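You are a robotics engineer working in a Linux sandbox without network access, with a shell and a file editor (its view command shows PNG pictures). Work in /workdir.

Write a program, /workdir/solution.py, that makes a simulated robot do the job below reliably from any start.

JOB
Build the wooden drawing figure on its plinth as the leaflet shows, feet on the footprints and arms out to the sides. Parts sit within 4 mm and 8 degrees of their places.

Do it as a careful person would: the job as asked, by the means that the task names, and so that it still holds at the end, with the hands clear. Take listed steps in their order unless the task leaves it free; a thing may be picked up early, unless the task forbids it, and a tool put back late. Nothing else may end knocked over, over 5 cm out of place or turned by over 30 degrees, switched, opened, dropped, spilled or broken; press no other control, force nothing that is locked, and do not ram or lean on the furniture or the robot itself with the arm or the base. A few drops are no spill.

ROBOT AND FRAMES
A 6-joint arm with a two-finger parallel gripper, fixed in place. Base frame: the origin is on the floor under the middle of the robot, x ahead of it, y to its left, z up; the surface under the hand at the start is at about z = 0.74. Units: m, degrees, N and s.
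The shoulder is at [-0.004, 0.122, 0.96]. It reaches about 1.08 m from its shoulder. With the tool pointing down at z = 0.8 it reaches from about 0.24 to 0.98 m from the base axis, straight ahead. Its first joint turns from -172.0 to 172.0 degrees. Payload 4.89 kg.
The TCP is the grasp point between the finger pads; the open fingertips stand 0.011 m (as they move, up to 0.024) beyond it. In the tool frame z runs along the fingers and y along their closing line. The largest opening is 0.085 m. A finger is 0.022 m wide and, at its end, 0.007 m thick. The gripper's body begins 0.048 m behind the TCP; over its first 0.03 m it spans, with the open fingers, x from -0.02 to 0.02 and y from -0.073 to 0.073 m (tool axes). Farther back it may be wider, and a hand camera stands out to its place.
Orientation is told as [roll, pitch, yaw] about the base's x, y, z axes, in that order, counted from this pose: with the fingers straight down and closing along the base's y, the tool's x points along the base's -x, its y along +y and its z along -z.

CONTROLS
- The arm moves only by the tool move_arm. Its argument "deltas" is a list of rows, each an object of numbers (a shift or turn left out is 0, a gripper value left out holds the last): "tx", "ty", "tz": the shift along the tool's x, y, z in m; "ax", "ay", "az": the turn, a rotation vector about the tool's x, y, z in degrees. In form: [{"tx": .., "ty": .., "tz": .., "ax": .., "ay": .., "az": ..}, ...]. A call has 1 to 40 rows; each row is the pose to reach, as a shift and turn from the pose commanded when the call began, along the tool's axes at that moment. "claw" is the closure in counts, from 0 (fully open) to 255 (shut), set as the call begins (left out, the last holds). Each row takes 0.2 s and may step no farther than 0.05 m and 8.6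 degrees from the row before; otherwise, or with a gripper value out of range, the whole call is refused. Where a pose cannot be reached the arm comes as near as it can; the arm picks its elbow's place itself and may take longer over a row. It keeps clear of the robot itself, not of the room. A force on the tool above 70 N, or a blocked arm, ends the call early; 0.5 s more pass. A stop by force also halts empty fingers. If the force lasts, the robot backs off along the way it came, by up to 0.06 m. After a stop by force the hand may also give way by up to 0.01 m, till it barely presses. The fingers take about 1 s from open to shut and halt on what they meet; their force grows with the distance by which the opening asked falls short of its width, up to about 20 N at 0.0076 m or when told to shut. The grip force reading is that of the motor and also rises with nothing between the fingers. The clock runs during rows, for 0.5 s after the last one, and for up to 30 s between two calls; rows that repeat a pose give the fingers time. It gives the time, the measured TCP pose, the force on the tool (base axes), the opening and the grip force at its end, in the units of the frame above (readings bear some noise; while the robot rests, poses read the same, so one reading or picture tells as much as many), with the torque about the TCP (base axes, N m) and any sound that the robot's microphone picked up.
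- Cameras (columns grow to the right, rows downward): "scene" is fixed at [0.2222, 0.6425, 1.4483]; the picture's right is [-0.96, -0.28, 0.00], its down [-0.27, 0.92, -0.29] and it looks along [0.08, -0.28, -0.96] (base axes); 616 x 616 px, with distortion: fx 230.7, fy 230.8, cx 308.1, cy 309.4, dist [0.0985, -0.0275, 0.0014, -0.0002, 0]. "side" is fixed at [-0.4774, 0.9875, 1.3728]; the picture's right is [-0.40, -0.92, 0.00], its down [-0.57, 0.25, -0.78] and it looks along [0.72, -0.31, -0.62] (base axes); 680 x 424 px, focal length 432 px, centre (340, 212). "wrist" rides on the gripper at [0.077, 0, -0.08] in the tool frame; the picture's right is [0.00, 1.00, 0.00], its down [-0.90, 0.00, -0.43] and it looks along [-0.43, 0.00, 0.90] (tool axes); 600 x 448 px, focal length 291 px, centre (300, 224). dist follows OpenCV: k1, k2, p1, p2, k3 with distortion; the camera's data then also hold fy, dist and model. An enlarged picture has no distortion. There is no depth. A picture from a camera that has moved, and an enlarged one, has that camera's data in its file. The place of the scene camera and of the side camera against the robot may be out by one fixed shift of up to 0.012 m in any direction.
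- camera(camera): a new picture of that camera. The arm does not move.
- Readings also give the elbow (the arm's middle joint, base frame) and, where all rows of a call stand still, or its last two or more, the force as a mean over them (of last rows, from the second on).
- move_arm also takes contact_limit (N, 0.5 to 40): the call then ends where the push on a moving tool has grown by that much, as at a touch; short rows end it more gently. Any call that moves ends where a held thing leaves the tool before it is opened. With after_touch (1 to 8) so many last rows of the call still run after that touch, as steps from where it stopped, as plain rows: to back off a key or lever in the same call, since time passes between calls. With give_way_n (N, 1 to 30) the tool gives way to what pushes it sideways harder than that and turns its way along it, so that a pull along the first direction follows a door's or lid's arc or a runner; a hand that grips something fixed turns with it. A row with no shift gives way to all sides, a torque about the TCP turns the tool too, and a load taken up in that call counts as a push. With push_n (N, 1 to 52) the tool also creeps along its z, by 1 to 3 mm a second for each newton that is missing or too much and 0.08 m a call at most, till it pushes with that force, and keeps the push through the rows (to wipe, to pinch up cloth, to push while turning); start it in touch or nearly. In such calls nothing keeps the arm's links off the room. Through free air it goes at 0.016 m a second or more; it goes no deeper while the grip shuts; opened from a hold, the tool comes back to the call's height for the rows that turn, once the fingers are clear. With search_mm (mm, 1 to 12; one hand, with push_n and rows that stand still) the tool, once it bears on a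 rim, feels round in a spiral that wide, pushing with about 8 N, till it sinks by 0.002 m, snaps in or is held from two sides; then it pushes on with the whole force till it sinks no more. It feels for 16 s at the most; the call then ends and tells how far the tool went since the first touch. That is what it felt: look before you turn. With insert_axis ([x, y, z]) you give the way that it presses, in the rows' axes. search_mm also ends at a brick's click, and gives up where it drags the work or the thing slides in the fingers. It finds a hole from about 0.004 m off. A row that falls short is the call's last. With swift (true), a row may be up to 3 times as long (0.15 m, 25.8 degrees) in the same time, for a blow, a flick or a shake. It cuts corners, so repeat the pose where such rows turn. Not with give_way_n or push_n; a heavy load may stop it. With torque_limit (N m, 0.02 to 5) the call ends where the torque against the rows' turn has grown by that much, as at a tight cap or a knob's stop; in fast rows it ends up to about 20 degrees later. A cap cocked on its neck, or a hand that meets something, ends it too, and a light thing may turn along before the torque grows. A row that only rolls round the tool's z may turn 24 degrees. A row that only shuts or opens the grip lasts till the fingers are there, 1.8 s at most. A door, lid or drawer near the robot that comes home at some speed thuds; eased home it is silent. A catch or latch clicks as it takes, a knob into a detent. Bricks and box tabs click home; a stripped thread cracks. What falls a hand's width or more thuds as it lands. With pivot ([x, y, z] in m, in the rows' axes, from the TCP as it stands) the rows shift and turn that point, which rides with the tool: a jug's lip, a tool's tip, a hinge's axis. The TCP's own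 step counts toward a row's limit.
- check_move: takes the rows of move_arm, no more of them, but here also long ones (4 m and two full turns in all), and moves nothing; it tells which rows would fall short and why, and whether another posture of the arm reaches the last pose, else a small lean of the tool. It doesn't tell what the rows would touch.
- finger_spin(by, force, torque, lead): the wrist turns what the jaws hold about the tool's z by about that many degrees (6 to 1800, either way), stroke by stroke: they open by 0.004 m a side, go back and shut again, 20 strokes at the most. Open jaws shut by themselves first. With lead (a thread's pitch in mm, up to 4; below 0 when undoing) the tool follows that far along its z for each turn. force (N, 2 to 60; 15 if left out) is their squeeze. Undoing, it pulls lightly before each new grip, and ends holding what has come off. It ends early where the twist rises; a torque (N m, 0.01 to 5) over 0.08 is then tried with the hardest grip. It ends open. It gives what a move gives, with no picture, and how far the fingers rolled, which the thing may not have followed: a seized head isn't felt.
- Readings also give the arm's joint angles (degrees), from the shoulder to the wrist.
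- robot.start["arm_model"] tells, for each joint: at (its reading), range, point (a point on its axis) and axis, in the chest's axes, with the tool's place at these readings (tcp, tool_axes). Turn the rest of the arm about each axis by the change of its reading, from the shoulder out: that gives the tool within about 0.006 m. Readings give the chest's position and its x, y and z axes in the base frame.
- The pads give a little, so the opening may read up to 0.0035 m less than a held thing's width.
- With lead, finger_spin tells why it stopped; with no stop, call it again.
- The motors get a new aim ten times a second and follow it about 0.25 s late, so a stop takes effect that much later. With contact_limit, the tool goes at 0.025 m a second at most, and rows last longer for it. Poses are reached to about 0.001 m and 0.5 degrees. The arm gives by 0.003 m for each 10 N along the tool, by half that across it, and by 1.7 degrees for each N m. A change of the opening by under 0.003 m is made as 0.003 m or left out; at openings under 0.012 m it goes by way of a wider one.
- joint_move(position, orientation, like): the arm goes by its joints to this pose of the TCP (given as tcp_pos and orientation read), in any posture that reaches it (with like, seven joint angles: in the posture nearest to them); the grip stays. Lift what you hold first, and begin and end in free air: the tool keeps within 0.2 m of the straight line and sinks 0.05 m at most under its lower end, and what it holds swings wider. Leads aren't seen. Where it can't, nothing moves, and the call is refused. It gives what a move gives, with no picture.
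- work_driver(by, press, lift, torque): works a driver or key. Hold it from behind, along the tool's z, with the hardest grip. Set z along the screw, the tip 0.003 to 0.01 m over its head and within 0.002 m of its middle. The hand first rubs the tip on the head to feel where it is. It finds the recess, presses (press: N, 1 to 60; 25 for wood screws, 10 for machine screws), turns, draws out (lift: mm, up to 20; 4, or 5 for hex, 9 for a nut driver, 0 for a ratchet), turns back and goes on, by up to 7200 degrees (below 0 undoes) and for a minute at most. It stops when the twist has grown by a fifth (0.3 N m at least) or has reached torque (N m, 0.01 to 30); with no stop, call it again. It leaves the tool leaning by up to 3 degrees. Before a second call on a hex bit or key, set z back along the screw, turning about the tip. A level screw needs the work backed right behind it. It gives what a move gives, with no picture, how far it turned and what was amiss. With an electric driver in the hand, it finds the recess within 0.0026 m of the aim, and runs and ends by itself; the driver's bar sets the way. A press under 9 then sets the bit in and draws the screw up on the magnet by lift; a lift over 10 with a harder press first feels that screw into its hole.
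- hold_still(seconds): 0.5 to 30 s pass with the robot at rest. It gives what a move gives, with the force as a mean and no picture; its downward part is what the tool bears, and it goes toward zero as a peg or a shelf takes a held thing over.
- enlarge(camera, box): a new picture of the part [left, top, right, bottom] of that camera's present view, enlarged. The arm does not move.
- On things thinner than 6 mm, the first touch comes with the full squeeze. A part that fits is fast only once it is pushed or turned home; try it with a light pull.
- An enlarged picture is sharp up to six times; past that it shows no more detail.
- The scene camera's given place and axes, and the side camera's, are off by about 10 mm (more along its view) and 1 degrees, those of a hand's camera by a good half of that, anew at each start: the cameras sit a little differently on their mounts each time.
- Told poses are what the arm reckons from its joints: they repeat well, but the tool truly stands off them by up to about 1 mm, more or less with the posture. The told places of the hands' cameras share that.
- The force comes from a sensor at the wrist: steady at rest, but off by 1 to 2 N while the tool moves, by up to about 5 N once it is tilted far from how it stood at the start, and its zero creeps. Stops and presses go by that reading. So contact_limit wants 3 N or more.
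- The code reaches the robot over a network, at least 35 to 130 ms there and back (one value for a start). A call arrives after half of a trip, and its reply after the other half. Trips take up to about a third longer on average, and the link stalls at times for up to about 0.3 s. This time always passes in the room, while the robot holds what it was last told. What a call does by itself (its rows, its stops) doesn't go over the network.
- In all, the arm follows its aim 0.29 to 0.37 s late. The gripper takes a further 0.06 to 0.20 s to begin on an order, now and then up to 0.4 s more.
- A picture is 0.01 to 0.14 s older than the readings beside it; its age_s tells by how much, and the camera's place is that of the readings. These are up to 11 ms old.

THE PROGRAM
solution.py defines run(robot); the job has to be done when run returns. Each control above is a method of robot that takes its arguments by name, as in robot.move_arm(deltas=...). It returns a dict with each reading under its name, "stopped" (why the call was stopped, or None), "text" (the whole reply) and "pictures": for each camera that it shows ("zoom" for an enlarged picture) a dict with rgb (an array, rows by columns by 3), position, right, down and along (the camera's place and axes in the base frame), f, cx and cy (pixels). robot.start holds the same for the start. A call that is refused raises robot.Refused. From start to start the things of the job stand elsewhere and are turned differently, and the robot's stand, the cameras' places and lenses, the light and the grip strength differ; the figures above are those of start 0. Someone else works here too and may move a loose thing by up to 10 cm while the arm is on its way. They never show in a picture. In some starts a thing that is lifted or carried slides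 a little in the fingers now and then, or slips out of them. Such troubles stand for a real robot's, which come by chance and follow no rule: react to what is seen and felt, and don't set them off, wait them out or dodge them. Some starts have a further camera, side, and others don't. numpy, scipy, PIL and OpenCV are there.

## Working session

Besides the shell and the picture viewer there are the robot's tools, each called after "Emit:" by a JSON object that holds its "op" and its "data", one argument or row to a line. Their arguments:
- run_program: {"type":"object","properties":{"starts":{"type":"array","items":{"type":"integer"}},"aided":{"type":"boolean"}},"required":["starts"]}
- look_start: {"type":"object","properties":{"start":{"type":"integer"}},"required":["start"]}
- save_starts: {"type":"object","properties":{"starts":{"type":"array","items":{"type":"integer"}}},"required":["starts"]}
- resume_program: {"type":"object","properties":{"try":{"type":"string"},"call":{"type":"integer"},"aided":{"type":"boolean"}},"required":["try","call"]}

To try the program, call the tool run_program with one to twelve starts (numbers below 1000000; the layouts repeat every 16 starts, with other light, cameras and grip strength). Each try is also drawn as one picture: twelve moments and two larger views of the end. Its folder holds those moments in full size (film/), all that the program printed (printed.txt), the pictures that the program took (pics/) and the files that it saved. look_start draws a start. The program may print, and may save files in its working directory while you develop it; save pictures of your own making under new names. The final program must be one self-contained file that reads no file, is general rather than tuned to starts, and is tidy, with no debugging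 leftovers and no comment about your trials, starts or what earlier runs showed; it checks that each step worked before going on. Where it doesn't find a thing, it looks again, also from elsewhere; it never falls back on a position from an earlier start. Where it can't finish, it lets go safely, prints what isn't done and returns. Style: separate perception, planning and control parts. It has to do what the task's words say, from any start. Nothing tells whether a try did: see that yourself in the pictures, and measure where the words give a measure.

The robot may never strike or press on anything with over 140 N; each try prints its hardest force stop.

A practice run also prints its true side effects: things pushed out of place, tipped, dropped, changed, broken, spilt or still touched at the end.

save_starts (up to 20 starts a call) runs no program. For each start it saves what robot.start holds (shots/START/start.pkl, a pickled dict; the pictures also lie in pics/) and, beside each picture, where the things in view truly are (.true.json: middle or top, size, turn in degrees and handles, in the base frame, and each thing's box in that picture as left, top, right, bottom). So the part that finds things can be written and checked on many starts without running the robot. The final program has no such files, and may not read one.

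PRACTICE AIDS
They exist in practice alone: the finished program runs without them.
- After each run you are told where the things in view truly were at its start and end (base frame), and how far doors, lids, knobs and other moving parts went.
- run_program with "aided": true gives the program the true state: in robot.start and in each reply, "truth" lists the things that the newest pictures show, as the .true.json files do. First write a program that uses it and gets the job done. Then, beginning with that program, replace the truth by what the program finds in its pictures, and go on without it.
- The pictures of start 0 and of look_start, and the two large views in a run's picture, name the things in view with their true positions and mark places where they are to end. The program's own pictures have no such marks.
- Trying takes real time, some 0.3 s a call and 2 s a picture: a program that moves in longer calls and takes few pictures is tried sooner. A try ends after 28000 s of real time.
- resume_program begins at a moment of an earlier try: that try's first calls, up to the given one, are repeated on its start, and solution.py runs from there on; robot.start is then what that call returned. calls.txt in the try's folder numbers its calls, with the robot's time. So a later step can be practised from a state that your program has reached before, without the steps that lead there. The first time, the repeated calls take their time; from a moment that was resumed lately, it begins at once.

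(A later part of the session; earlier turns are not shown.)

```bash
cd /workdir && mkdir -p v && python3 -c "
import pickle, json, numpy as np, cv2
for s in range(16):
    d=pickle.load(open(f'shots/{s}/start.pkl','rb'))
    print('=====',s,d['tcp_pos'],d['orientation'],d['joint angles'],d['chest position'],list(d['pictures']))
    for c in ['scene','side']:
        if c in d['pictures']:
            p=d['pictures'][c]; print('  ',c,p['position'],p['along'],p['f'],p['rgb'].shape)
    p=d['pictures']['wrist']; print('   wrist',p['position'],p['along'],p['f'],p['rgb'].shape, [k for k in p])
    seen={}
    for c in ['scene','side','wrist']:
        try: t=json.load(open(f'shots/{s}/pics/000_{c}.true.json'))
        except: continue
        for th in t['things']:
            seen[(th['name'],tuple(th['centre']))]=th
    for k,th in sorted(seen.items()): print('   ',th['name'],th['centre'],th['size'],th['yaw'],th['tilt'],th['foot_top_z'], [ (a,b) for a,b in th.items() if a not in ('name','centre','size','yaw','tilt','foot_top_z','box')])
"
```

```text
===== 0 [0.4192, 0.339, 1.0233] [0.0, 0.0, 0.0] [27.6, 0.3, 0.0, 107.5, 107.8, 90.0, 27.6] [-0.0001, -0.0, 0.96] ['scene', 'wrist', 'side']
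   scene [0.2222 0.6425 1.4483] [ 0.08   -0.2773 -0.9574] 230.7 (616, 616, 3)
   side [-0.4774  0.9875  1.3728] [ 0.7173 -0.3136 -0.6222] 431.6 (424, 680, 3)
   wrist [0.3424 0.3394 1.1038] [ 4.290e-01 -8.000e-04 -9.033e-01] 290.8 (448, 600, 3) ['position', 'right', 'down', 'along', 'f', 'cx', 'cy', 'age_s', 'rgb']
    peg board [0.294, 0.57, 0.751] [0.21, 0.11, 0.022] -40.0 0 [0.74, 0.762] []
    wooden chest [-0.161, 0.838, 0.779] [0.088, 0.033, 0.078] -64.0 0 [0.74, 0.817] []
    wooden foot [0.062, 0.823, 0.757] [0.021, 0.042, 0.034] 27.0 0 [0.74, 0.773] []
    wooden foot [0.13, 0.91, 0.757] [0.021, 0.042, 0.034] -178.0 0 [0.74, 0.773] []
    wooden forearm [0.295, 0.531, 0.787] [0.016, 0.016, 0.07] -40.0 0 [0.752, 0.822] []
    wooden forearm [0.374, 0.542, 0.787] [0.016, 0.016, 0.07] -40.0 0 [0.752, 0.822] []
    wooden head [0.264, 0.634, 0.772] [0.03, 0.03, 0.04] -129.0 0 [0.752, 0.792] []
    wooden pelvis [0.248, 0.759, 0.767] [0.054, 0.032, 0.054] 171.0 0 [0.74, 0.794] []
    wooden shin [0.084, 0.873, 0.775] [0.018, 0.018, 0.07] -123.0 0 [0.74, 0.81] []
    wooden shin [0.199, 0.608, 0.787] [0.018, 0.018, 0.07] -76.0 0 [0.752, 0.822] []
    wooden thigh [0.24, 0.49, 0.779] [0.024, 0.024, 0.078] 38.0 0 [0.74, 0.818] []
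    wooden thigh [0.4, 0.642, 0.779] [0.024, 0.024, 0.078] -162.0 0 [0.74, 0.818] []
    wooden upper arm [0.148, 0.547, 0.753] [0.07, 0.02, 0.026] 3.0 0 [0.74, 0.766] []
    wooden upper arm [0.497, 0.592, 0.753] [0.07, 0.02, 0.026] -64.0 0 [0.74, 0.766] []
===== 1 [0.226, 0.4333, 1.0041] [-0.1, 0.1, 0.0] [52.3, -3.0, 0.0, 113.6, 110.5, 90.0, 52.3] [0.0003, 0.0002, 0.96] ['scene', 'wrist', 'side']
   scene [0.4008 0.6405 1.4489] [ 0.0295 -0.3493 -0.9366] 295.6 (616, 616, 3)
   side [0.0534 0.889  1.4619] [ 0.4635 -0.5571 -0.689 ] 528.1 (424, 680, 3)
   wrist [0.1493 0.4336 1.0844] [ 0.4302 -0.0015 -0.9027] 290.8 (448, 600, 3) ['position', 'right', 'down', 'along', 'f', 'cx', 'cy', 'age_s', 'rgb']
    figure plinth [0.595, 0.46, 0.755] [0.124, 0.124, 0.03] -90.0 0 [0.74, 0.77] []
    wooden chest [0.379, 0.486, 0.779] [0.088, 0.033, 0.078] 125.0 0 [0.74, 0.817] []
    wooden foot [0.713, 0.417, 0.757] [0.021, 0.042, 0.034] 109.0 0 [0.74, 0.773] []
    wooden foot [0.737, 0.546, 0.757] [0.021, 0.042, 0.034] 167.0 0 [0.74, 0.773] []
    wooden forearm [0.588, 0.249, 0.787] [0.016, 0.016, 0.07] -90.0 0 [0.752, 0.822] []
    wooden forearm [0.647, 0.195, 0.787] [0.016, 0.016, 0.07] -90.0 0 [0.752, 0.822] []
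    wooden head [0.731, 0.263, 0.76] [0.03, 0.03, 0.04] -99.0 0 [0.74, 0.78] []
    wooden pelvis [0.569, 0.583, 0.767] [0.054, 0.032, 0.054] -26.0 0 [0.74, 0.794] []
    wooden shin [0.432, 0.407, 0.775] [0.018, 0.018, 0.07] -39.0 0 [0.74, 0.81] []
    wooden shin [0.475, 0.149, 0.775] [0.018, 0.018, 0.07] -59.0 0 [0.74, 0.81] []
    wooden thigh [0.489, 0.423, 0.779] [0.024, 0.024, 0.078] 122.0 0 [0.74, 0.818] []
    wooden thigh [0.713, 0.325, 0.779] [0.024, 0.024, 0.078] -107.0 0 [0.74, 0.818] []
    wooden upper arm [0.409, 0.66, 0.753] [0.07, 0.02, 0.026] -171.0 0 [0.74, 0.766] []
    wooden upper arm [0.498, 0.211, 0.753] [0.07, 0.02, 0.026] -38.0 0 [0.74, 0.766] []
===== 2 [-0.03, 0.6044, 1.0045] [0.0, 0.4, 0.3] [85.7, 16.8, 0.0, 91.0, 107.8, 89.6, 85.4] [0.0001, -0.0002, 0.96] ['scene', 'wrist', 'side']
   scene [ 0.2136 -0.6264  1.4628] [-0.2383  0.8725 -0.4265] 297.4 (616, 616, 3)
   side [0.4958 0.1098 1.5646] [-0.291   0.5571 -0.7778] 546.1 (424, 680, 3)
   wrist [-0.1072  0.6041  1.0857] [ 0.4233  0.0014 -0.906 ] 290.8 (448, 600, 3) ['position', 'right', 'down', 'along', 'f', 'cx', 'cy', 'age_s', 'rgb']
    figure plinth [0.272, 0.71, 0.755] [0.124, 0.124, 0.03] -45.0 0 [0.74, 0.77] []
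    wooden chest [0.252, 0.865, 0.779] [0.088, 0.033, 0.078] 96.0 0 [0.74, 0.817] []
    wooden foot [0.041, 0.722, 0.757] [0.021, 0.042, 0.034] 25.0 0 [0.74, 0.773] []
    wooden foot [0.096, 0.747, 0.757] [0.021, 0.042, 0.034] 64.0 0 [0.74, 0.773] []
    wooden forearm [0.435, 0.547, 0.787] [0.016, 0.016, 0.07] -45.0 0 [0.752, 0.822] []
    wooden forearm [0.515, 0.552, 0.787] [0.016, 0.016, 0.07] -45.0 0 [0.752, 0.822] []
    wooden head [0.387, 0.503, 0.76] [0.03, 0.03, 0.04] 23.0 0 [0.74, 0.78] []
    wooden pelvis [0.094, 0.646, 0.767] [0.054, 0.032, 0.054] -162.0 0 [0.74, 0.794] []
    wooden shin [0.372, 0.806, 0.775] [0.018, 0.018, 0.07] 144.0 0 [0.74, 0.81] []
    wooden shin [0.447, 0.433, 0.775] [0.018, 0.018, 0.07] -38.0 0 [0.74, 0.81] []
    wooden thigh [0.395, 0.732, 0.779] [0.024, 0.024, 0.078] 119.0 0 [0.74, 0.818] []
    wooden thigh [0.53, 0.609, 0.779] [0.024, 0.024, 0.078] -170.0 0 [0.74, 0.818] []
    wooden upper arm [0.233, 0.54, 0.753] [0.07, 0.02, 0.026] 172.0 0 [0.74, 0.766] []
    wooden upper arm [0.472, 0.704, 0.753] [0.07, 0.02, 0.026] 29.0 0 [0.74, 0.766] []
===== 3 [-0.0128, 0.5209, 1.0009] [0.0, 0.0, 0.0] [83.2, 5.7, 0.0, 105.2, 110.9, 90.0, 83.2] [-0.0001, 0.0001, 0.96] ['scene', 'wrist', 'side']
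   scene [ 0.4045 -0.4799  1.2967] [ 0.1652  0.7414 -0.6505] 238.8 (616, 616, 3)
   side [0.4329 0.0615 1.419 ] [-0.3618  0.642  -0.676 ] 472.3 (424, 680, 3)
   wrist [-0.0901  0.5212  1.0813] [ 0.4301 -0.0016 -0.9028] 290.8 (448, 600, 3) ['position', 'right', 'down', 'along', 'f', 'cx', 'cy', 'age_s', 'rgb']
    figure plinth [0.131, 0.71, 0.755] [0.124, 0.124, 0.03] -45.0 0 [0.74, 0.77] []
    peg board [0.302, 0.606, 0.751] [0.21, 0.11, 0.022] -53.0 0 [0.74, 0.762] []
    wooden chest [-0.08, 0.924, 0.779] [0.088, 0.033, 0.078] 148.0 0 [0.74, 0.817] []
    wooden foot [-0.072, 0.751, 0.757] [0.021, 0.042, 0.034] 177.0 0 [0.74, 0.773] []
    wooden foot [0.122, 0.868, 0.757] [0.021, 0.042, 0.034] 88.0 0 [0.74, 0.773] []
    wooden forearm [0.294, 0.568, 0.787] [0.016, 0.016, 0.07] -53.0 0 [0.752, 0.822] []
    wooden forearm [0.373, 0.561, 0.787] [0.016, 0.016, 0.07] -53.0 0 [0.752, 0.822] []
    wooden head [0.391, 0.443, 0.76] [0.03, 0.03, 0.04] 88.0 0 [0.74, 0.78] []
    wooden pelvis [0.018, 0.613, 0.767] [0.054, 0.032, 0.054] -36.0 0 [0.74, 0.794] []
    wooden shin [0.18, 0.785, 0.775] [0.018, 0.018, 0.07] 0.0 0 [0.74, 0.81] []
    wooden shin [0.193, 0.832, 0.775] [0.018, 0.018, 0.07] 141.0 0 [0.74, 0.81] []
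    wooden thigh [0.205, 0.438, 0.779] [0.024, 0.024, 0.078] -64.0 0 [0.74, 0.818] []
    wooden thigh [0.228, 0.402, 0.779] [0.024, 0.024, 0.078] -126.0 0 [0.74, 0.818] []
    wooden upper arm [0.123, 0.532, 0.753] [0.07, 0.02, 0.026] -56.0 0 [0.74, 0.766] []
    wooden upper arm [0.211, 0.502, 0.753] [0.07, 0.02, 0.026] -136.0 0 [0.74, 0.766] []
===== 4 [0.3829, 0.5051, 1.0235] [0.0, 0.1, 0.0] [44.5, 14.6, 0.0, 91.1, 105.6, 89.9, 44.5] [-0.0001, 0.0, 0.9601] ['scene', 'wrist', 'side']
   scene [ 0.2269 -0.4755  1.465 ] [ 0.2543  0.9041 -0.3434] 272.2 (616, 616, 3)
   side [-0.3959  0.6643  1.4869] [ 0.7034 -0.1194 -0.7007] 469.0 (424, 680, 3)
   wrist [0.3057 0.5049 1.1039] [ 4.298e-01  2.000e-04 -9.030e-01] 290.8 (448, 600, 3) ['position', 'right', 'down', 'along', 'f', 'cx', 'cy', 'age_s', 'rgb']
    figure plinth [0.272, 0.64, 0.755] [0.124, 0.124, 0.03] -45.0 0 [0.74, 0.77] []
    leaflet [0.544, 0.841, 0.873] [0.42, 0.193, 0.265] -45.0 0 [0.74, 1.005] []
    peg board [0.452, 0.532, 0.751] [0.21, 0.11, 0.022] -41.0 0 [0.74, 0.762] []
    wooden chest [0.156, 0.832, 0.779] [0.088, 0.033, 0.078] -115.0 0 [0.74, 0.817] []
    wooden foot [0.088, 0.613, 0.757] [0.021, 0.042, 0.034] 173.0 0 [0.74, 0.773] []
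    wooden foot [0.14, 0.651, 0.757] [0.021, 0.042, 0.034] 31.0 0 [0.74, 0.773] []
    wooden forearm [0.452, 0.492, 0.787] [0.016, 0.016, 0.07] -41.0 0 [0.752, 0.822] []
    wooden forearm [0.531, 0.503, 0.787] [0.016, 0.016, 0.07] -41.0 0 [0.752, 0.822] []
    wooden head [0.422, 0.351, 0.76] [0.03, 0.03, 0.04] -99.0 0 [0.74, 0.78] []
    wooden pelvis [-0.006, 0.727, 0.767] [0.054, 0.032, 0.054] -125.0 0 [0.74, 0.794] []
    wooden shin [0.219, 0.468, 0.775] [0.018, 0.018, 0.07] -97.0 0 [0.74, 0.81] []
    wooden shin [0.507, 0.37, 0.775] [0.018, 0.018, 0.07] 55.0 0 [0.74, 0.81] []
    wooden thigh [0.171, 0.54, 0.779] [0.024, 0.024, 0.078] 177.0 0 [0.74, 0.818] []
    wooden thigh [0.57, 0.411, 0.779] [0.024, 0.024, 0.078] 115.0 0 [0.74, 0.818] []
    wooden upper arm [0.292, 0.798, 0.753] [0.07, 0.02, 0.026] 12.0 0 [0.74, 0.766] []
    wooden upper arm [0.333, 0.452, 0.753] [0.07, 0.02, 0.026] -133.0 0 [0.74, 0.766] []
===== 5 [0.231, 0.4435, 1.0775] [-0.1, 0.0, 0.1] [52.6, -4.0, 0.0, 103.5, 99.3, 90.0, 52.5] [0.0, -0.0001, 0.96] ['scene', 'wrist', 'side']
   scene [0.063  0.6458 1.291 ] [ 0.4831 -0.1551 -0.8617] 236.5 (616, 616, 3)
   side [-0.4431  0.7981  1.3566] [ 0.8284 -0.1861 -0.5282] 575.3 (424, 680, 3)
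   wrist [0.1545 0.4438 1.1582] [ 4.304e-01 -4.000e-04 -9.026e-01] 290.8 (448, 600, 3) ['position', 'right', 'down', 'along', 'f', 'cx', 'cy', 'age_s', 'rgb']
    figure plinth [0.272, 0.71, 0.755] [0.124, 0.124, 0.03] -45.0 0 [0.74, 0.77] []
    peg board [0.452, 0.591, 0.751] [0.21, 0.11, 0.022] -42.0 0 [0.74, 0.762] []
    wooden chest [0.193, 0.931, 0.779] [0.088, 0.033, 0.078] -5.0 0 [0.74, 0.817] []
    wooden foot [0.195, 0.568, 0.757] [0.021, 0.042, 0.034] 75.0 0 [0.74, 0.773] []
    wooden foot [0.328, 0.806, 0.757] [0.021, 0.042, 0.034] 57.0 0 [0.74, 0.773] []
    wooden forearm [0.451, 0.551, 0.787] [0.016, 0.016, 0.07] -42.0 0 [0.752, 0.822] []
    wooden forearm [0.531, 0.56, 0.787] [0.016, 0.016, 0.07] -42.0 0 [0.752, 0.822] []
    wooden head [0.113, 0.839, 0.76] [0.03, 0.03, 0.04] 20.0 0 [0.74, 0.78] []
    wooden pelvis [0.395, 0.755, 0.767] [0.054, 0.032, 0.054] -149.0 0 [0.74, 0.794] []
    wooden shin [0.462, 0.74, 0.775] [0.018, 0.018, 0.07] 66.0 0 [0.74, 0.81] []
    wooden shin [0.607, 0.556, 0.775] [0.018, 0.018, 0.07] -137.0 0 [0.74, 0.81] []
    wooden thigh [0.307, 0.522, 0.779] [0.024, 0.024, 0.078] 118.0 0 [0.74, 0.818] []
    wooden thigh [0.491, 0.414, 0.779] [0.024, 0.024, 0.078] -73.0 0 [0.74, 0.818] []
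    wooden upper arm [0.088, 0.662, 0.753] [0.07, 0.02, 0.026] -168.0 0 [0.74, 0.766] []
    wooden upper arm [0.324, 0.423, 0.753] [0.07, 0.02, 0.026] -140.0 0 [0.74, 0.766] []
===== 6 [0.3577, 0.4457, 1.0221] [0.0, 0.0, 0.0] [41.8, 6.1, 0.0, 101.5, 107.6, 90.0, 41.7] [0.0001, 0.0, 0.9601] ['scene', 'wrist', 'side']
   scene [0.2284 0.5034 1.2887] [ 0.311   0.1276 -0.9418] 300.4 (616, 616, 3)
   side [-0.2899  0.925   1.517 ] [ 0.6069 -0.326  -0.7249] 476.3 (424, 680, 3)
   wrist [0.2803 0.4452 1.1026] [ 4.292e-01  2.000e-04 -9.032e-01] 290.8 (448, 600, 3) ['position', 'right', 'down', 'along', 'f', 'cx', 'cy', 'age_s', 'rgb']
    figure plinth [0.237, 0.746, 0.755] [0.124, 0.124, 0.03] -45.0 0 [0.74, 0.77] []
    peg board [0.407, 0.642, 0.751] [0.21, 0.11, 0.022] -35.0 0 [0.74, 0.762] []
    wooden chest [0.112, 0.961, 0.779] [0.088, 0.033, 0.078] -66.0 0 [0.74, 0.817] []
    wooden foot [0.092, 0.672, 0.757] [0.021, 0.042, 0.034] 81.0 0 [0.74, 0.773] []
    wooden foot [0.175, 0.869, 0.757] [0.021, 0.042, 0.034] 42.0 0 [0.74, 0.773] []
    wooden forearm [0.411, 0.603, 0.787] [0.016, 0.016, 0.07] -35.0 0 [0.752, 0.822] []
    wooden forearm [0.489, 0.622, 0.787] [0.016, 0.016, 0.07] -35.0 0 [0.752, 0.822] []
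    wooden head [0.294, 0.502, 0.76] [0.03, 0.03, 0.04] 140.0 0 [0.74, 0.78] []
    wooden pelvis [0.216, 0.552, 0.767] [0.054, 0.032, 0.054] -47.0 0 [0.74, 0.794] []
    wooden shin [0.259, 0.63, 0.749] [0.018, 0.018, 0.07] 103.0 86 [0.734, 0.764] []
    wooden shin [0.547, 0.561, 0.775] [0.018, 0.018, 0.07] 149.0 0 [0.74, 0.81] []
    wooden thigh [0.113, 0.753, 0.779] [0.024, 0.024, 0.078] -121.0 0 [0.74, 0.818] []
    wooden thigh [0.43, 0.742, 0.751] [0.024, 0.024, 0.078] -47.0 86 [0.734, 0.769] []
    wooden upper arm [0.221, 0.912, 0.753] [0.07, 0.02, 0.026] 160.0 0 [0.74, 0.766] []
    wooden upper arm [0.366, 0.438, 0.753] [0.07, 0.02, 0.026] -165.0 0 [0.74, 0.766] []
===== 7 [0.3918, 0.3855, 1.0215] [0.0, 0.0, 0.0] [34.0, 2.4, 0.0, 105.6, 108.0, 90.0, 34.0] [0.0, -0.0001, 0.96] ['scene', 'wrist', 'side']
   scene [0.2252 0.6467 1.448 ] [ 0.1937 -0.1237 -0.9732] 250.6 (616, 616, 3)
   side [-0.2911  0.8536  1.4538] [ 0.5593 -0.373  -0.7403] 476.3 (424, 680, 3)
   wrist [0.315  0.3856 1.1021] [ 0.4312 -0.0013 -0.9022] 290.8 (448, 600, 3) ['position', 'right', 'down', 'along', 'f', 'cx', 'cy', 'age_s', 'rgb']
    figure plinth [0.201, 0.64, 0.755] [0.124, 0.124, 0.03] -45.0 0 [0.74, 0.77] []
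    leaflet [0.478, 0.775, 0.873] [0.42, 0.193, 0.265] -44.0 0 [0.74, 1.005] []
    peg board [0.342, 0.5, 0.751] [0.21, 0.11, 0.022] -36.0 0 [0.74, 0.762] []
    wooden chest [-0.017, 0.594, 0.779] [0.088, 0.033, 0.078] -38.0 0 [0.74, 0.817] []
    wooden foot [-0.002, 0.761, 0.757] [0.021, 0.042, 0.034] -1.0 0 [0.74, 0.773] []
    wooden foot [0.097, 0.591, 0.757] [0.021, 0.042, 0.034] 54.0 0 [0.74, 0.773] []
    wooden forearm [0.345, 0.46, 0.787] [0.016, 0.016, 0.07] -36.0 0 [0.752, 0.822] []
    wooden forearm [0.423, 0.477, 0.787] [0.016, 0.016, 0.07] -36.0 0 [0.752, 0.822] []
    wooden head [0.198, 0.815, 0.76] [0.03, 0.03, 0.04] -26.0 0 [0.74, 0.78] []
    wooden pelvis [0.247, 0.758, 0.767] [0.054, 0.032, 0.054] -46.0 0 [0.74, 0.794] []
    wooden shin [0.137, 0.791, 0.775] [0.018, 0.018, 0.07] 89.0 0 [0.74, 0.81] []
    wooden shin [0.259, 0.536, 0.787] [0.018, 0.018, 0.07] 68.0 0 [0.752, 0.822] []
    wooden thigh [0.441, 0.575, 0.779] [0.024, 0.024, 0.078] 135.0 0 [0.74, 0.818] []
    wooden thigh [0.514, 0.459, 0.779] [0.024, 0.024, 0.078] 133.0 0 [0.74, 0.818] []
    wooden upper arm [0.329, 0.678, 0.753] [0.07, 0.02, 0.026] -6.0 0 [0.74, 0.766] []
    wooden upper arm [0.424, 0.316, 0.753] [0.07, 0.02, 0.026] 51.0 0 [0.74, 0.766] []
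===== 8 [0.4732, 0.322, 1.0889] [0.0, 0.0, 0.0] [23.1, 2.4, 0.0, 95.4, 97.8, 90.0, 23.1] [0.0, 0.0001, 0.9601] ['scene', 'wrist', 'side']
   scene [0.4086 0.6372 1.292 ] [ 0.3183 -0.4698 -0.8234] 233.3 (616, 616, 3)
   side [0.2573 0.9069 1.4939] [ 0.2933 -0.587  -0.7546] 519.0 (424, 680, 3)
   wrist [0.3957 0.3215 1.1698] [ 4.299e-01  9.000e-04 -9.029e-01] 290.8 (448, 600, 3) ['position', 'right', 'down', 'along', 'f', 'cx', 'cy', 'age_s', 'rgb']
    figure plinth [0.645, 0.46, 0.755] [0.124, 0.124, 0.03] -90.0 0 [0.74, 0.77] []
    peg board [0.666, 0.224, 0.751] [0.21, 0.11, 0.022] -92.0 0 [0.74, 0.762] []
    wooden chest [0.398, 0.623, 0.779] [0.088, 0.033, 0.078] -166.0 0 [0.74, 0.817] []
    wooden foot [0.613, 0.681, 0.757] [0.021, 0.042, 0.034] 5.0 0 [0.74, 0.773] []
    wooden foot [0.788, 0.486, 0.757] [0.021, 0.042, 0.034] 164.0 0 [0.74, 0.773] []
    wooden forearm [0.635, 0.199, 0.787] [0.016, 0.016, 0.07] -92.0 0 [0.752, 0.822] []
    wooden forearm [0.693, 0.143, 0.787] [0.016, 0.016, 0.07] -92.0 0 [0.752, 0.822] []
    wooden head [0.679, 0.255, 0.772] [0.03, 0.03, 0.04] 130.0 0 [0.752, 0.792] []
    wooden pelvis [0.536, 0.351, 0.767] [0.054, 0.032, 0.054] 63.0 0 [0.74, 0.794] []
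    wooden shin [0.478, 0.49, 0.775] [0.018, 0.018, 0.07] -129.0 0 [0.74, 0.81] []
    wooden shin [0.748, 0.344, 0.775] [0.018, 0.018, 0.07] -89.0 0 [0.74, 0.81] []
    wooden thigh [0.652, 0.083, 0.779] [0.024, 0.024, 0.078] 38.0 0 [0.74, 0.818] []
    wooden thigh [0.77, 0.248, 0.779] [0.024, 0.024, 0.078] -141.0 0 [0.74, 0.818] []
    wooden upper arm [0.464, 0.423, 0.753] [0.07, 0.02, 0.026] 15.0 0 [0.74, 0.766] []
    wooden upper arm [0.591, 0.606, 0.753] [0.07, 0.02, 0.026] 41.0 0 [0.74, 0.766] []
===== 9 [0.0733, 0.5593, 1.0398] [0.0, 0.0, 0.0] [74.8, 8.6, 0.0, 95.9, 104.5, 90.0, 74.8] [0.0, -0.0, 0.9598] ['scene', 'wrist', 'side']
   scene [ 0.4016 -0.4749  1.4641] [ 0.061   0.9243 -0.3767] 271.9 (616, 616, 3)
   side [ 0.5239 -0.1987  1.5963] [-0.3357  0.7247 -0.6018] 582.5 (424, 680, 3)
   wrist [-0.0033  0.559   1.1208] [ 4.308e-01  6.000e-04 -9.025e-01] 290.8 (448, 600, 3) ['position', 'right', 'down', 'along', 'f', 'cx', 'cy', 'age_s', 'rgb']
    figure plinth [0.166, 0.746, 0.755] [0.124, 0.124, 0.03] -45.0 0 [0.74, 0.77] []
    peg board [0.332, 0.622, 0.751] [0.21, 0.11, 0.022] -45.0 0 [0.74, 0.762] []
    wooden chest [-0.031, 0.875, 0.779] [0.088, 0.033, 0.078] 15.0 0 [0.74, 0.817] []
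    wooden foot [0.07, 0.813, 0.757] [0.021, 0.042, 0.034] 119.0 0 [0.74, 0.773] []
    wooden foot [0.134, 0.927, 0.757] [0.021, 0.042, 0.034] -108.0 0 [0.74, 0.773] []
    wooden forearm [0.329, 0.582, 0.787] [0.016, 0.016, 0.07] -45.0 0 [0.752, 0.822] []
    wooden forearm [0.409, 0.587, 0.787] [0.016, 0.016, 0.07] -45.0 0 [0.752, 0.822] []
    wooden head [0.104, 0.641, 0.76] [0.03, 0.03, 0.04] -12.0 0 [0.74, 0.78] []
    wooden pelvis [0.044, 0.674, 0.767] [0.054, 0.032, 0.054] -108.0 0 [0.74, 0.794] []
    wooden shin [0.188, 0.624, 0.775] [0.018, 0.018, 0.07] 57.0 0 [0.74, 0.81] []
    wooden shin [0.237, 0.842, 0.775] [0.018, 0.018, 0.07] -76.0 0 [0.74, 0.81] []
    wooden thigh [0.172, 0.542, 0.779] [0.024, 0.024, 0.078] 1.0 0 [0.74, 0.818] []
    wooden thigh [0.344, 0.48, 0.779] [0.024, 0.024, 0.078] 169.0 0 [0.74, 0.818] []
    wooden upper arm [0.129, 0.481, 0.753] [0.07, 0.02, 0.026] -134.0 0 [0.74, 0.766] []
    wooden upper arm [0.423, 0.675, 0.753] [0.07, 0.02, 0.026] -80.0 0 [0.74, 0.766] []
===== 10 [0.3296, 0.4211, 1.0636] [0.0, 0.0, 0.0] [41.8, -0.3, 0.0, 102.0, 101.7, 90.0, 41.8] [-0.0001, 0.0, 0.96] ['scene', 'wrist', 'side']
   scene [0.2192 0.6478 1.4473] [-0.0301 -0.0813 -0.9962] 269.2 (616, 616, 3)
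   side [-0.4325  1.0386  1.3656] [ 0.6768 -0.4559 -0.578 ] 530.9 (424, 680, 3)
   wrist [0.2524 0.4206 1.1442] [ 4.297e-01  3.000e-04 -9.029e-01] 290.8 (448, 600, 3) ['position', 'right', 'down', 'along', 'f', 'cx', 'cy', 'age_s', 'rgb']
    figure plinth [0.201, 0.71, 0.755] [0.124, 0.124, 0.03] -45.0 0 [0.74, 0.77] []
    peg board [0.358, 0.589, 0.751] [0.21, 0.11, 0.022] -45.0 0 [0.74, 0.762] []
    wooden chest [0.215, 0.875, 0.779] [0.088, 0.033, 0.078] 58.0 0 [0.74, 0.817] []
    wooden foot [0.014, 0.888, 0.757] [0.021, 0.042, 0.034] 4.0 0 [0.74, 0.773] []
    wooden foot [0.28, 0.806, 0.757] [0.021, 0.042, 0.034] -57.0 0 [0.74, 0.773] []
    wooden forearm [0.356, 0.55, 0.787] [0.016, 0.016, 0.07] -45.0 0 [0.752, 0.822] []
    wooden forearm [0.435, 0.555, 0.787] [0.016, 0.016, 0.07] -45.0 0 [0.752, 0.822] []
    wooden head [0.357, 0.723, 0.76] [0.03, 0.03, 0.04] -56.0 0 [0.74, 0.78] []
    wooden pelvis [0.14, 0.972, 0.767] [0.054, 0.032, 0.054] 88.0 0 [0.74, 0.794] []
    wooden shin [0.356, 0.472, 0.775] [0.018, 0.018, 0.07] 21.0 0 [0.74, 0.81] []
    wooden shin [0.424, 0.64, 0.775] [0.018, 0.018, 0.07] -95.0 0 [0.74, 0.81] []
    wooden thigh [0.084, 0.809, 0.779] [0.024, 0.024, 0.078] 137.0 0 [0.74, 0.818] []
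    wooden thigh [0.424, 0.455, 0.779] [0.024, 0.024, 0.078] 40.0 0 [0.74, 0.818] []
    wooden upper arm [0.1, 0.476, 0.753] [0.07, 0.02, 0.026] -39.0 0 [0.74, 0.766] []
    wooden upper arm [0.131, 0.553, 0.753] [0.07, 0.02, 0.026] -145.0 0 [0.74, 0.766] []
===== 11 [0.3203, 0.3372, 1.0514] [0.0, 0.1, -0.1] [34.0, -10.6, 0.0, 113.0, 102.3, 89.9, 34.1] [-0.0, -0.0001, 0.96] ['scene', 'wrist', 'side']
   scene [0.0555 0.6483 1.4478] [ 0.2051 -0.0637 -0.9767] 234.3 (616, 616, 3)
   side [-0.4315  0.6368  1.5505] [ 0.6329 -0.0216 -0.774 ] 554.2 (424, 680, 3)
   wrist [0.2431 0.3379 1.1324] [ 0.4282 -0.0016 -0.9037] 290.8 (448, 600, 3) ['position', 'right', 'down', 'along', 'f', 'cx', 'cy', 'age_s', 'rgb']
    peg board [0.313, 0.582, 0.751] [0.21, 0.11, 0.022] -47.0 0 [0.74, 0.762] []
    wooden chest [-0.058, 0.708, 0.779] [0.088, 0.033, 0.078] 84.0 0 [0.74, 0.817] []
    wooden foot [-0.088, 0.901, 0.757] [0.021, 0.042, 0.034] 135.0 0 [0.74, 0.773] []
    wooden foot [0.111, 0.561, 0.757] [0.021, 0.042, 0.034] -144.0 0 [0.74, 0.773] []
    wooden forearm [0.309, 0.542, 0.787] [0.016, 0.016, 0.07] -47.0 0 [0.752, 0.822] []
    wooden forearm [0.389, 0.545, 0.787] [0.016, 0.016, 0.07] -47.0 0 [0.752, 0.822] []
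    wooden head [0.456, 0.572, 0.76] [0.03, 0.03, 0.04] 125.0 0 [0.74, 0.78] []
    wooden pelvis [0.088, 0.852, 0.767] [0.054, 0.032, 0.054] 106.0 0 [0.74, 0.794] []
    wooden shin [0.263, 0.409, 0.775] [0.018, 0.018, 0.07] 1.0 0 [0.74, 0.81] []
    wooden shin [0.292, 0.752, 0.775] [0.018, 0.018, 0.07] 7.0 0 [0.74, 0.81] []
    wooden thigh [0.244, 0.459, 0.779] [0.024, 0.024, 0.078] -174.0 0 [0.74, 0.818] []
    wooden thigh [0.312, 0.439, 0.779] [0.024, 0.024, 0.078] -117.0 0 [0.74, 0.818] []
    wooden upper arm [0.006, 0.664, 0.753] [0.07, 0.02, 0.026] 33.0 0 [0.74, 0.766] []
    wooden upper arm [0.187, 0.55, 0.753] [0.07, 0.02, 0.026] -145.0 0 [0.74, 0.766] []
===== 12 [0.3419, 0.3473, 1.0538] [0.0, 0.0, 0.0] [33.5, -7.5, 0.0, 110.1, 102.6, 90.0, 33.5] [-0.0002, 0.0001, 0.9599] ['scene', 'wrist', 'side']
   scene [ 0.4024 -0.6272  1.2998] [ 0.0881  0.8399 -0.5356] 267.4 (616, 616, 3)
   side [-0.2789  0.8173  1.6079] [ 0.5154 -0.1103 -0.8498] 475.0 (424, 680, 3)
   wrist [0.2657 0.3472 1.1346] [ 4.295e-01  2.000e-04 -9.031e-01] 290.8 (448, 600, 3) ['position', 'right', 'down', 'along', 'f', 'cx', 'cy', 'age_s', 'rgb']
    wooden chest [0.021, 0.983, 0.779] [0.088, 0.033, 0.078] 112.0 0 [0.74, 0.817] []
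    wooden foot [0.235, 0.971, 0.757] [0.021, 0.042, 0.034] 81.0 0 [0.74, 0.773] []
    wooden foot [0.31, 0.936, 0.757] [0.021, 0.042, 0.034] 74.0 0 [0.74, 0.773] []
    wooden forearm [0.388, 0.644, 0.787] [0.016, 0.016, 0.07] -38.0 0 [0.752, 0.822] []
    wooden forearm [0.467, 0.658, 0.787] [0.016, 0.016, 0.07] -38.0 0 [0.752, 0.822] []
    wooden head [0.083, 0.767, 0.76] [0.03, 0.03, 0.04] 130.0 0 [0.74, 0.78] []
    wooden pelvis [-0.002, 0.8, 0.767] [0.054, 0.032, 0.054] 64.0 0 [0.74, 0.794] []
    wooden shin [0.221, 0.679, 0.775] [0.018, 0.018, 0.07] 99.0 0 [0.74, 0.81] []
    wooden shin [0.306, 0.75, 0.787] [0.018, 0.018, 0.07] 177.0 0 [0.752, 0.822] []
    wooden thigh [0.442, 0.81, 0.779] [0.024, 0.024, 0.078] 16.0 0 [0.74, 0.818] []
    wooden thigh [0.526, 0.623, 0.779] [0.024, 0.024, 0.078] 137.0 0 [0.74, 0.818] []
    wooden upper arm [0.087, 0.848, 0.753] [0.07, 0.02, 0.026] 112.0 0 [0.74, 0.766] []
    wooden upper arm [0.298, 0.554, 0.753] [0.07, 0.02, 0.026] 35.0 0 [0.74, 0.766] []
===== 13 [-0.0939, 0.5474, 1.0718] [0.1, 0.0, 0.0] [92.1, 8.9, 0.0, 90.8, 99.8, 90.0, 92.1] [0.0, 0.0, 0.9599] ['scene', 'wrist', 'side']
   scene [0.3876 0.5044 1.4506] [-0.4573  0.1599 -0.8748] 256.9 (616, 616, 3)
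   side [-0.3228  1.0103  1.4505] [ 0.587  -0.364  -0.7231] 582.1 (424, 680, 3)
   wrist [-0.1707  0.5467  1.1526] [ 0.4319  0.0015 -0.9019] 290.8 (448, 600, 3) ['position', 'right', 'down', 'along', 'f', 'cx', 'cy', 'age_s', 'rgb']
    wooden chest [0.095, 0.697, 0.779] [0.088, 0.033, 0.078] -33.0 0 [0.74, 0.817] []
    wooden foot [0.049, 0.926, 0.757] [0.021, 0.042, 0.034] 109.0 0 [0.74, 0.773] []
    wooden foot [0.054, 0.802, 0.757] [0.021, 0.042, 0.034] -94.0 0 [0.74, 0.773] []
    wooden forearm [0.382, 0.65, 0.787] [0.016, 0.016, 0.07] -37.0 0 [0.752, 0.822] []
    wooden forearm [0.46, 0.667, 0.787] [0.016, 0.016, 0.07] -37.0 0 [0.752, 0.822] []
    wooden head [0.016, 0.745, 0.76] [0.03, 0.03, 0.04] 36.0 0 [0.74, 0.78] []
    wooden pelvis [0.29, 0.885, 0.767] [0.054, 0.032, 0.054] -152.0 0 [0.74, 0.794] []
    wooden shin [0.214, 0.589, 0.775] [0.018, 0.018, 0.07] -155.0 0 [0.74, 0.81] []
    wooden shin [0.417, 0.53, 0.775] [0.018, 0.018, 0.07] -51.0 0 [0.74, 0.81] []
    wooden thigh [0.136, 0.891, 0.779] [0.024, 0.024, 0.078] -137.0 0 [0.74, 0.818] []
    wooden thigh [0.459, 0.569, 0.779] [0.024, 0.024, 0.078] 110.0 0 [0.74, 0.818] []
    wooden upper arm [0.213, 0.942, 0.753] [0.07, 0.02, 0.026] 122.0 0 [0.74, 0.766] []
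    wooden upper arm [0.292, 0.523, 0.753] [0.07, 0.02, 0.026] -35.0 0 [0.74, 0.766] []
===== 14 [0.4309, 0.3379, 1.0497] [0.0, 0.1, -0.1] [26.9, 0.4, 0.0, 103.3, 103.7, 90.0, 26.9] [0.0001, 0.0001, 0.9599] ['scene', 'wrist', 'side']
   scene [0.221  0.6447 1.4477] [ 0.0383 -0.1966 -0.9797] 234.8 (616, 616, 3)
   side [-0.4806  0.8034  1.3683] [ 0.7256 -0.319  -0.6096] 471.7 (424, 680, 3)
   wrist [0.3546 0.3379 1.1307] [ 0.4296 -0.0015 -0.903 ] 290.8 (448, 600, 3) ['position', 'right', 'down', 'along', 'f', 'cx', 'cy', 'age_s', 'rgb']
    peg board [0.356, 0.489, 0.751] [0.21, 0.11, 0.022] -43.0 0 [0.74, 0.762] []
    wooden chest [-0.072, 0.764, 0.779] [0.088, 0.033, 0.078] -145.0 0 [0.74, 0.817] []
    wooden foot [0.179, 0.417, 0.757] [0.021, 0.042, 0.034] -6.0 0 [0.74, 0.773] []
    wooden foot [0.285, 0.71, 0.757] [0.021, 0.042, 0.034] 3.0 0 [0.74, 0.773] []
    wooden forearm [0.354, 0.45, 0.787] [0.016, 0.016, 0.07] -43.0 0 [0.752, 0.822] []
    wooden forearm [0.434, 0.457, 0.787] [0.016, 0.016, 0.07] -43.0 0 [0.752, 0.822] []
    wooden head [0.154, 0.856, 0.76] [0.03, 0.03, 0.04] -143.0 0 [0.74, 0.78] []
    wooden pelvis [0.053, 0.726, 0.767] [0.054, 0.032, 0.054] 55.0 0 [0.74, 0.794] []
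    wooden shin [0.327, 0.329, 0.775] [0.018, 0.018, 0.07] 139.0 0 [0.74, 0.81] []
    wooden shin [0.519, 0.428, 0.775] [0.018, 0.018, 0.07] 159.0 0 [0.74, 0.81] []
    wooden thigh [0.191, 0.783, 0.779] [0.024, 0.024, 0.078] -174.0 0 [0.74, 0.818] []
    wooden thigh [0.502, 0.551, 0.779] [0.024, 0.024, 0.078] -113.0 0 [0.74, 0.818] []
    wooden upper arm [0.062, 0.589, 0.753] [0.07, 0.02, 0.026] -105.0 0 [0.74, 0.766] []
    wooden upper arm [0.336, 0.645, 0.753] [0.07, 0.02, 0.026] 140.0 0 [0.74, 0.766] []
===== 15 [0.573, 0.0154, 1.0497] [0.0, 0.0, 0.0] [-13.4, 2.0, 0.0, 101.7, 103.7, 90.0, -13.4] [-0.0001, 0.0001, 0.9602] ['scene', 'wrist', 'side']
   scene [0.2318 0.4913 1.4515] [ 0.4338 -0.322  -0.8415] 252.2 (616, 616, 3)
   side [0.0557 0.7165 1.5108] [ 0.4773 -0.4714 -0.7416] 478.4 (424, 680, 3)
   wrist [0.496  0.0157 1.1304] [ 0.4299  0.0014 -0.9029] 290.8 (448, 600, 3) ['position', 'right', 'down', 'along', 'f', 'cx', 'cy', 'age_s', 'rgb']
    peg board [0.624, 0.144, 0.751] [0.21, 0.11, 0.022] -90.0 0 [0.74, 0.762] []
    wooden chest [0.573, 0.492, 0.779] [0.088, 0.033, 0.078] -142.0 0 [0.74, 0.817] []
    wooden foot [0.421, 0.354, 0.757] [0.021, 0.042, 0.034] 148.0 0 [0.74, 0.773] []
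    wooden foot [0.442, 0.569, 0.757] [0.021, 0.042, 0.034] -58.0 0 [0.74, 0.773] []
    wooden forearm [0.594, 0.118, 0.787] [0.016, 0.016, 0.07] -90.0 0 [0.752, 0.822] []
    wooden forearm [0.654, 0.065, 0.787] [0.016, 0.016, 0.07] -90.0 0 [0.752, 0.822] []
    wooden head [0.614, 0.073, 0.772] [0.03, 0.03, 0.04] -78.0 0 [0.752, 0.792] []
    wooden pelvis [0.711, 0.41, 0.767] [0.054, 0.032, 0.054] 19.0 0 [0.74, 0.794] []
    wooden shin [0.537, 0.005, 0.775] [0.018, 0.018, 0.07] 83.0 0 [0.74, 0.81] []
    wooden shin [0.694, 0.11, 0.775] [0.018, 0.018, 0.07] -178.0 0 [0.74, 0.81] []
    wooden thigh [0.703, 0.159, 0.779] [0.024, 0.024, 0.078] -9.0 0 [0.74, 0.818] []
    wooden thigh [0.716, 0.29, 0.779] [0.024, 0.024, 0.078] 68.0 0 [0.74, 0.818] []
    wooden upper arm [0.411, 0.121, 0.753] [0.07, 0.02, 0.026] 124.0 0 [0.74, 0.766] []
    wooden upper arm [0.506, 0.153, 0.753] [0.07, 0.02, 0.026] -148.0 0 [0.74, 0.766] []
```

```bash
cd /workdir && mkdir -p v && python3 -c "
import pickle, json, numpy as np, cv2
ims=[]
for s in range(16):
    d=pickle.load(open(f'shots/{s}/start.pkl','rb'))
    im=cv2.resize(d['pictures']['scene']['rgb'][:,:,::-1],(616,616)).copy()
    cv2.putText(im,str(s),(10,30),0,1,(0,0,255),2)
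    ims.append(im)
for k in range(4):
    cv2.imwrite(f'v/scenes{k}.png',np.vstack([np.hstack(ims[4*k:4*k+2]),np.hstack(ims[4*k+2:4*k+4])]))
"
```

```text
(no output)
```

View /workdir/v/scenes0.png

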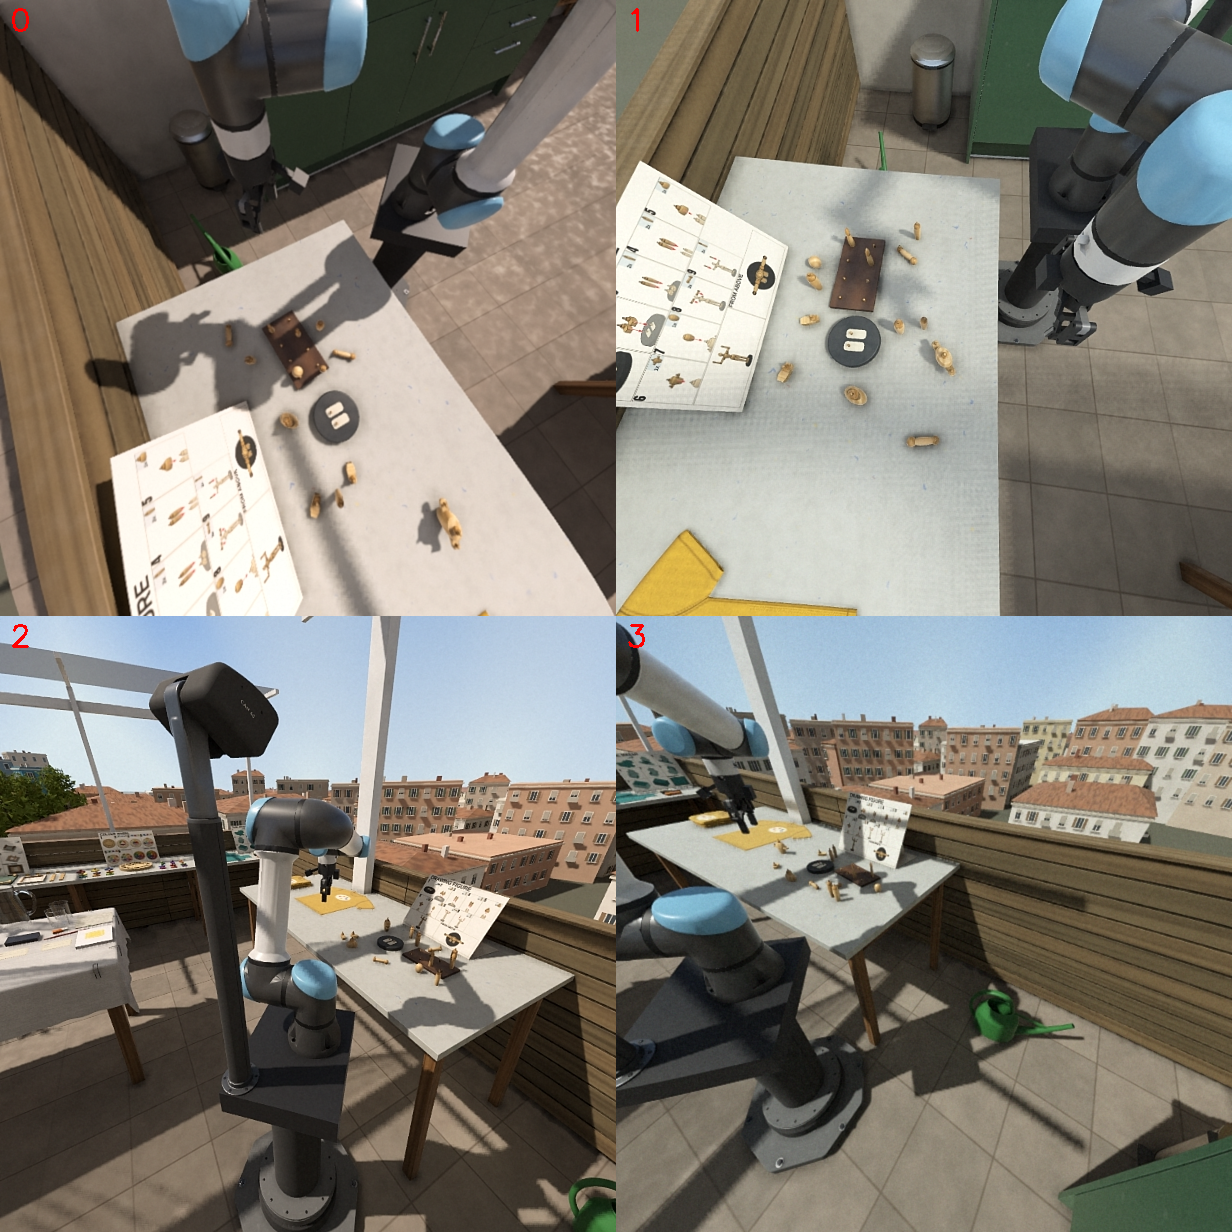

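View /workdir/v/scenes1.png

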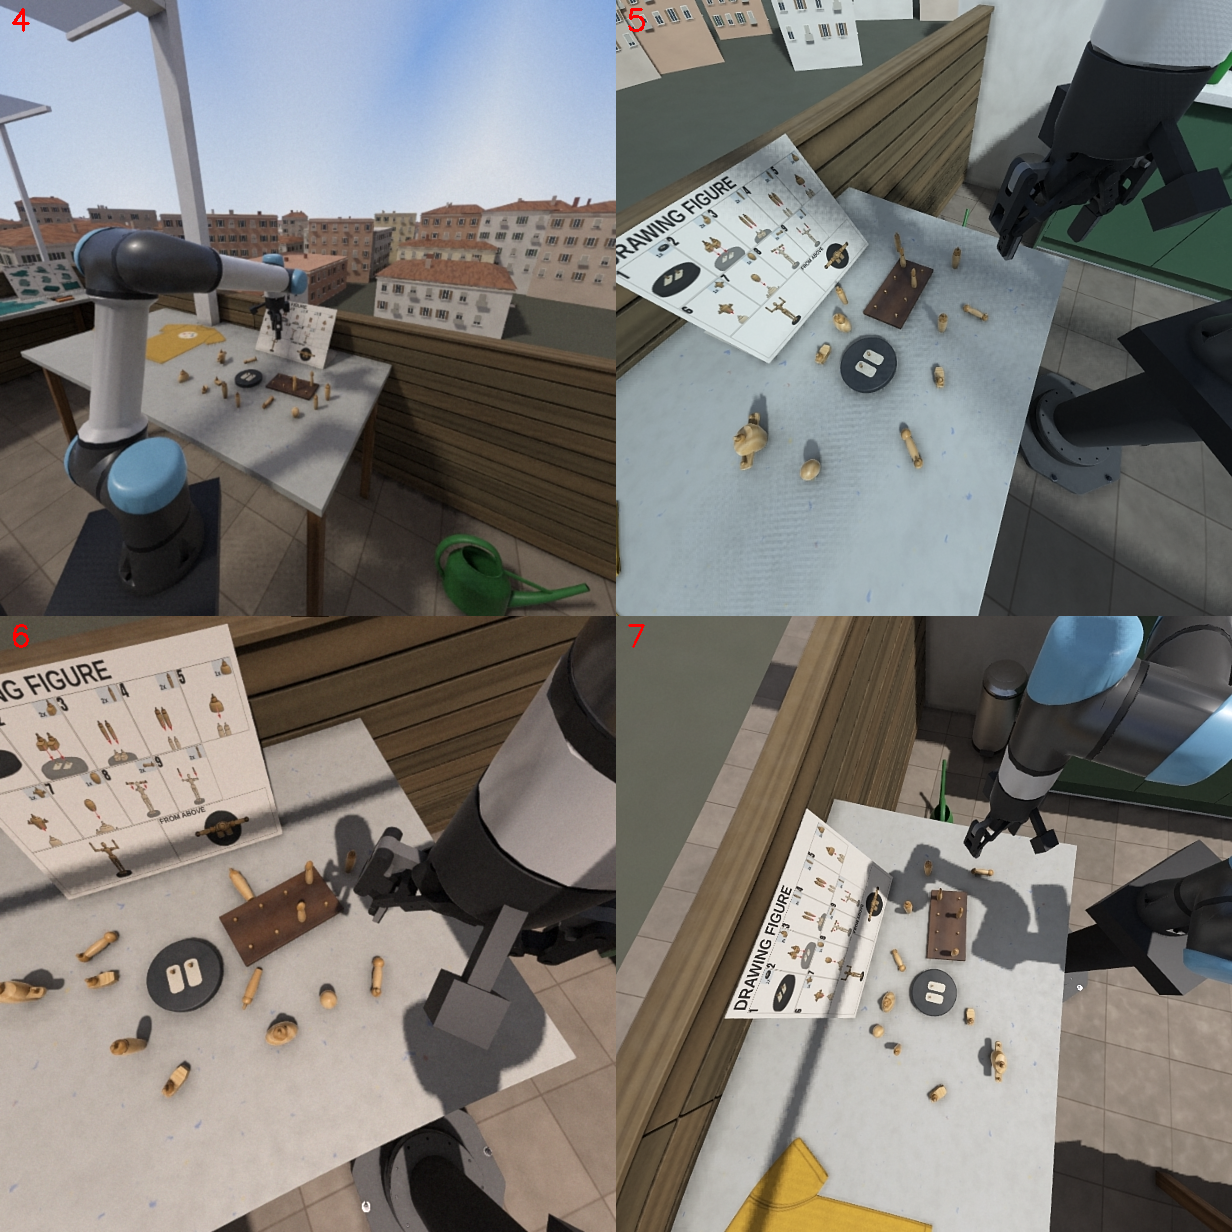

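```bash
cd /workdir && cat > lib0.py <<'EOF'
import numpy as np, cv2, json, pickle, time
from scipy.spatial.transform import Rotation as Rot
R0 = np.diag([-1.0, 1.0, -1.0])
def rpy_to_R(rpy): return Rot.from_euler('xyz', rpy, degrees=True).as_matrix() @ R0
def R_to_rpy(R): return Rot.from_matrix(R @ R0.T).as_euler('xyz', degrees=True)
def Rz(d): return Rot.from_euler('z', d, degrees=True).as_matrix()
class Arm:
    def __init__(s, robot):
        s.r = robot; s.last = robot.start
        s.p = np.array(robot.start['tcp_pos'], float); s.R = rpy_to_R(robot.start['orientation'])
    def rows(s, p, R, step=0.045, ang=8.0):
        d = s.R.T @ (np.array(p) - s.p)
        rv = Rot.from_matrix(s.R.T @ R).as_rotvec(degrees=True)
        n = int(max(1, np.ceil(np.linalg.norm(d) / step), np.ceil(np.linalg.norm(rv) / ang)))
        return [dict(zip(['tx','ty','tz','ax','ay','az'], map(float, np.r_[d, rv] * (i + 1) / n))) for i in range(n)]
    def go(s, p, R, step=0.045, ang=8.0, hold=1, **kw):
        rows = s.rows(p, R, step, ang)
        rows += [rows[-1]] * hold
        s.last = s.r.move_arm(deltas=rows, **kw)
        s.p = np.array(p, float); s.R = R
        return s.last
EOF
cat lib0.py > solution.py; cat >> solution.py <<'EOF'

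def look_at(a, target, dist, az, el):
    # camera looks toward azimuth az, el degrees below the horizontal
    c, s_ = np.cos(np.radians(el)), np.sin(np.radians(el))
    along = np.array([c*np.cos(np.radians(az)), c*np.sin(np.radians(az)), -s_])
    right = np.array([np.sin(np.radians(az)), -np.cos(np.radians(az)), 0])
    down = np.cross(along, right)
    C = np.array([[0,1,0],[-0.9033,0,-0.429],[-0.429,0,0.9033]]).T
    R = np.array([right, down, along]).T @ C.T
    cam = np.array(target) - along*dist
    return cam - R @ np.array([0.077,0,-0.08]), R

def run(robot):
    a = Arm(robot)
    print(robot.start.keys())
    print(robot.start['truth'])
    print([m for m in dir(robot) if not m.startswith('_')])
    r = robot.enlarge(camera='scene', box=[0, 0, 300, 300])
    print(r['text']); print({k:(v if k!='rgb' else v.shape) for k,v in r['pictures']['zoom'].items()})
    r = a.go([0.36,0.68,1.0], Rz(45) @ R0)
    print(r['text'], r.keys(), r['pictures'].keys())
    r = robot.camera(camera='wrist')
    print(r['text'], r.keys())
    R = Rz(45) @ Rot.from_euler('y', -35, degrees=True).as_matrix() @ R0
    r = a.go([0.34,0.72,0.93], R)
    print(r['text'])
    r = robot.camera(camera='wrist')
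    for box in ([100,0,300,150],[300,0,500,150],[100,120,300,270],[300,120,500,270]):
        r = robot.enlarge(camera='wrist', box=box)
        print(r['text']); print({k:(v if k!='rgb' else v.shape) for k,v in r['pictures']['zoom'].items()})
EOF
```

```text
(no output)
```

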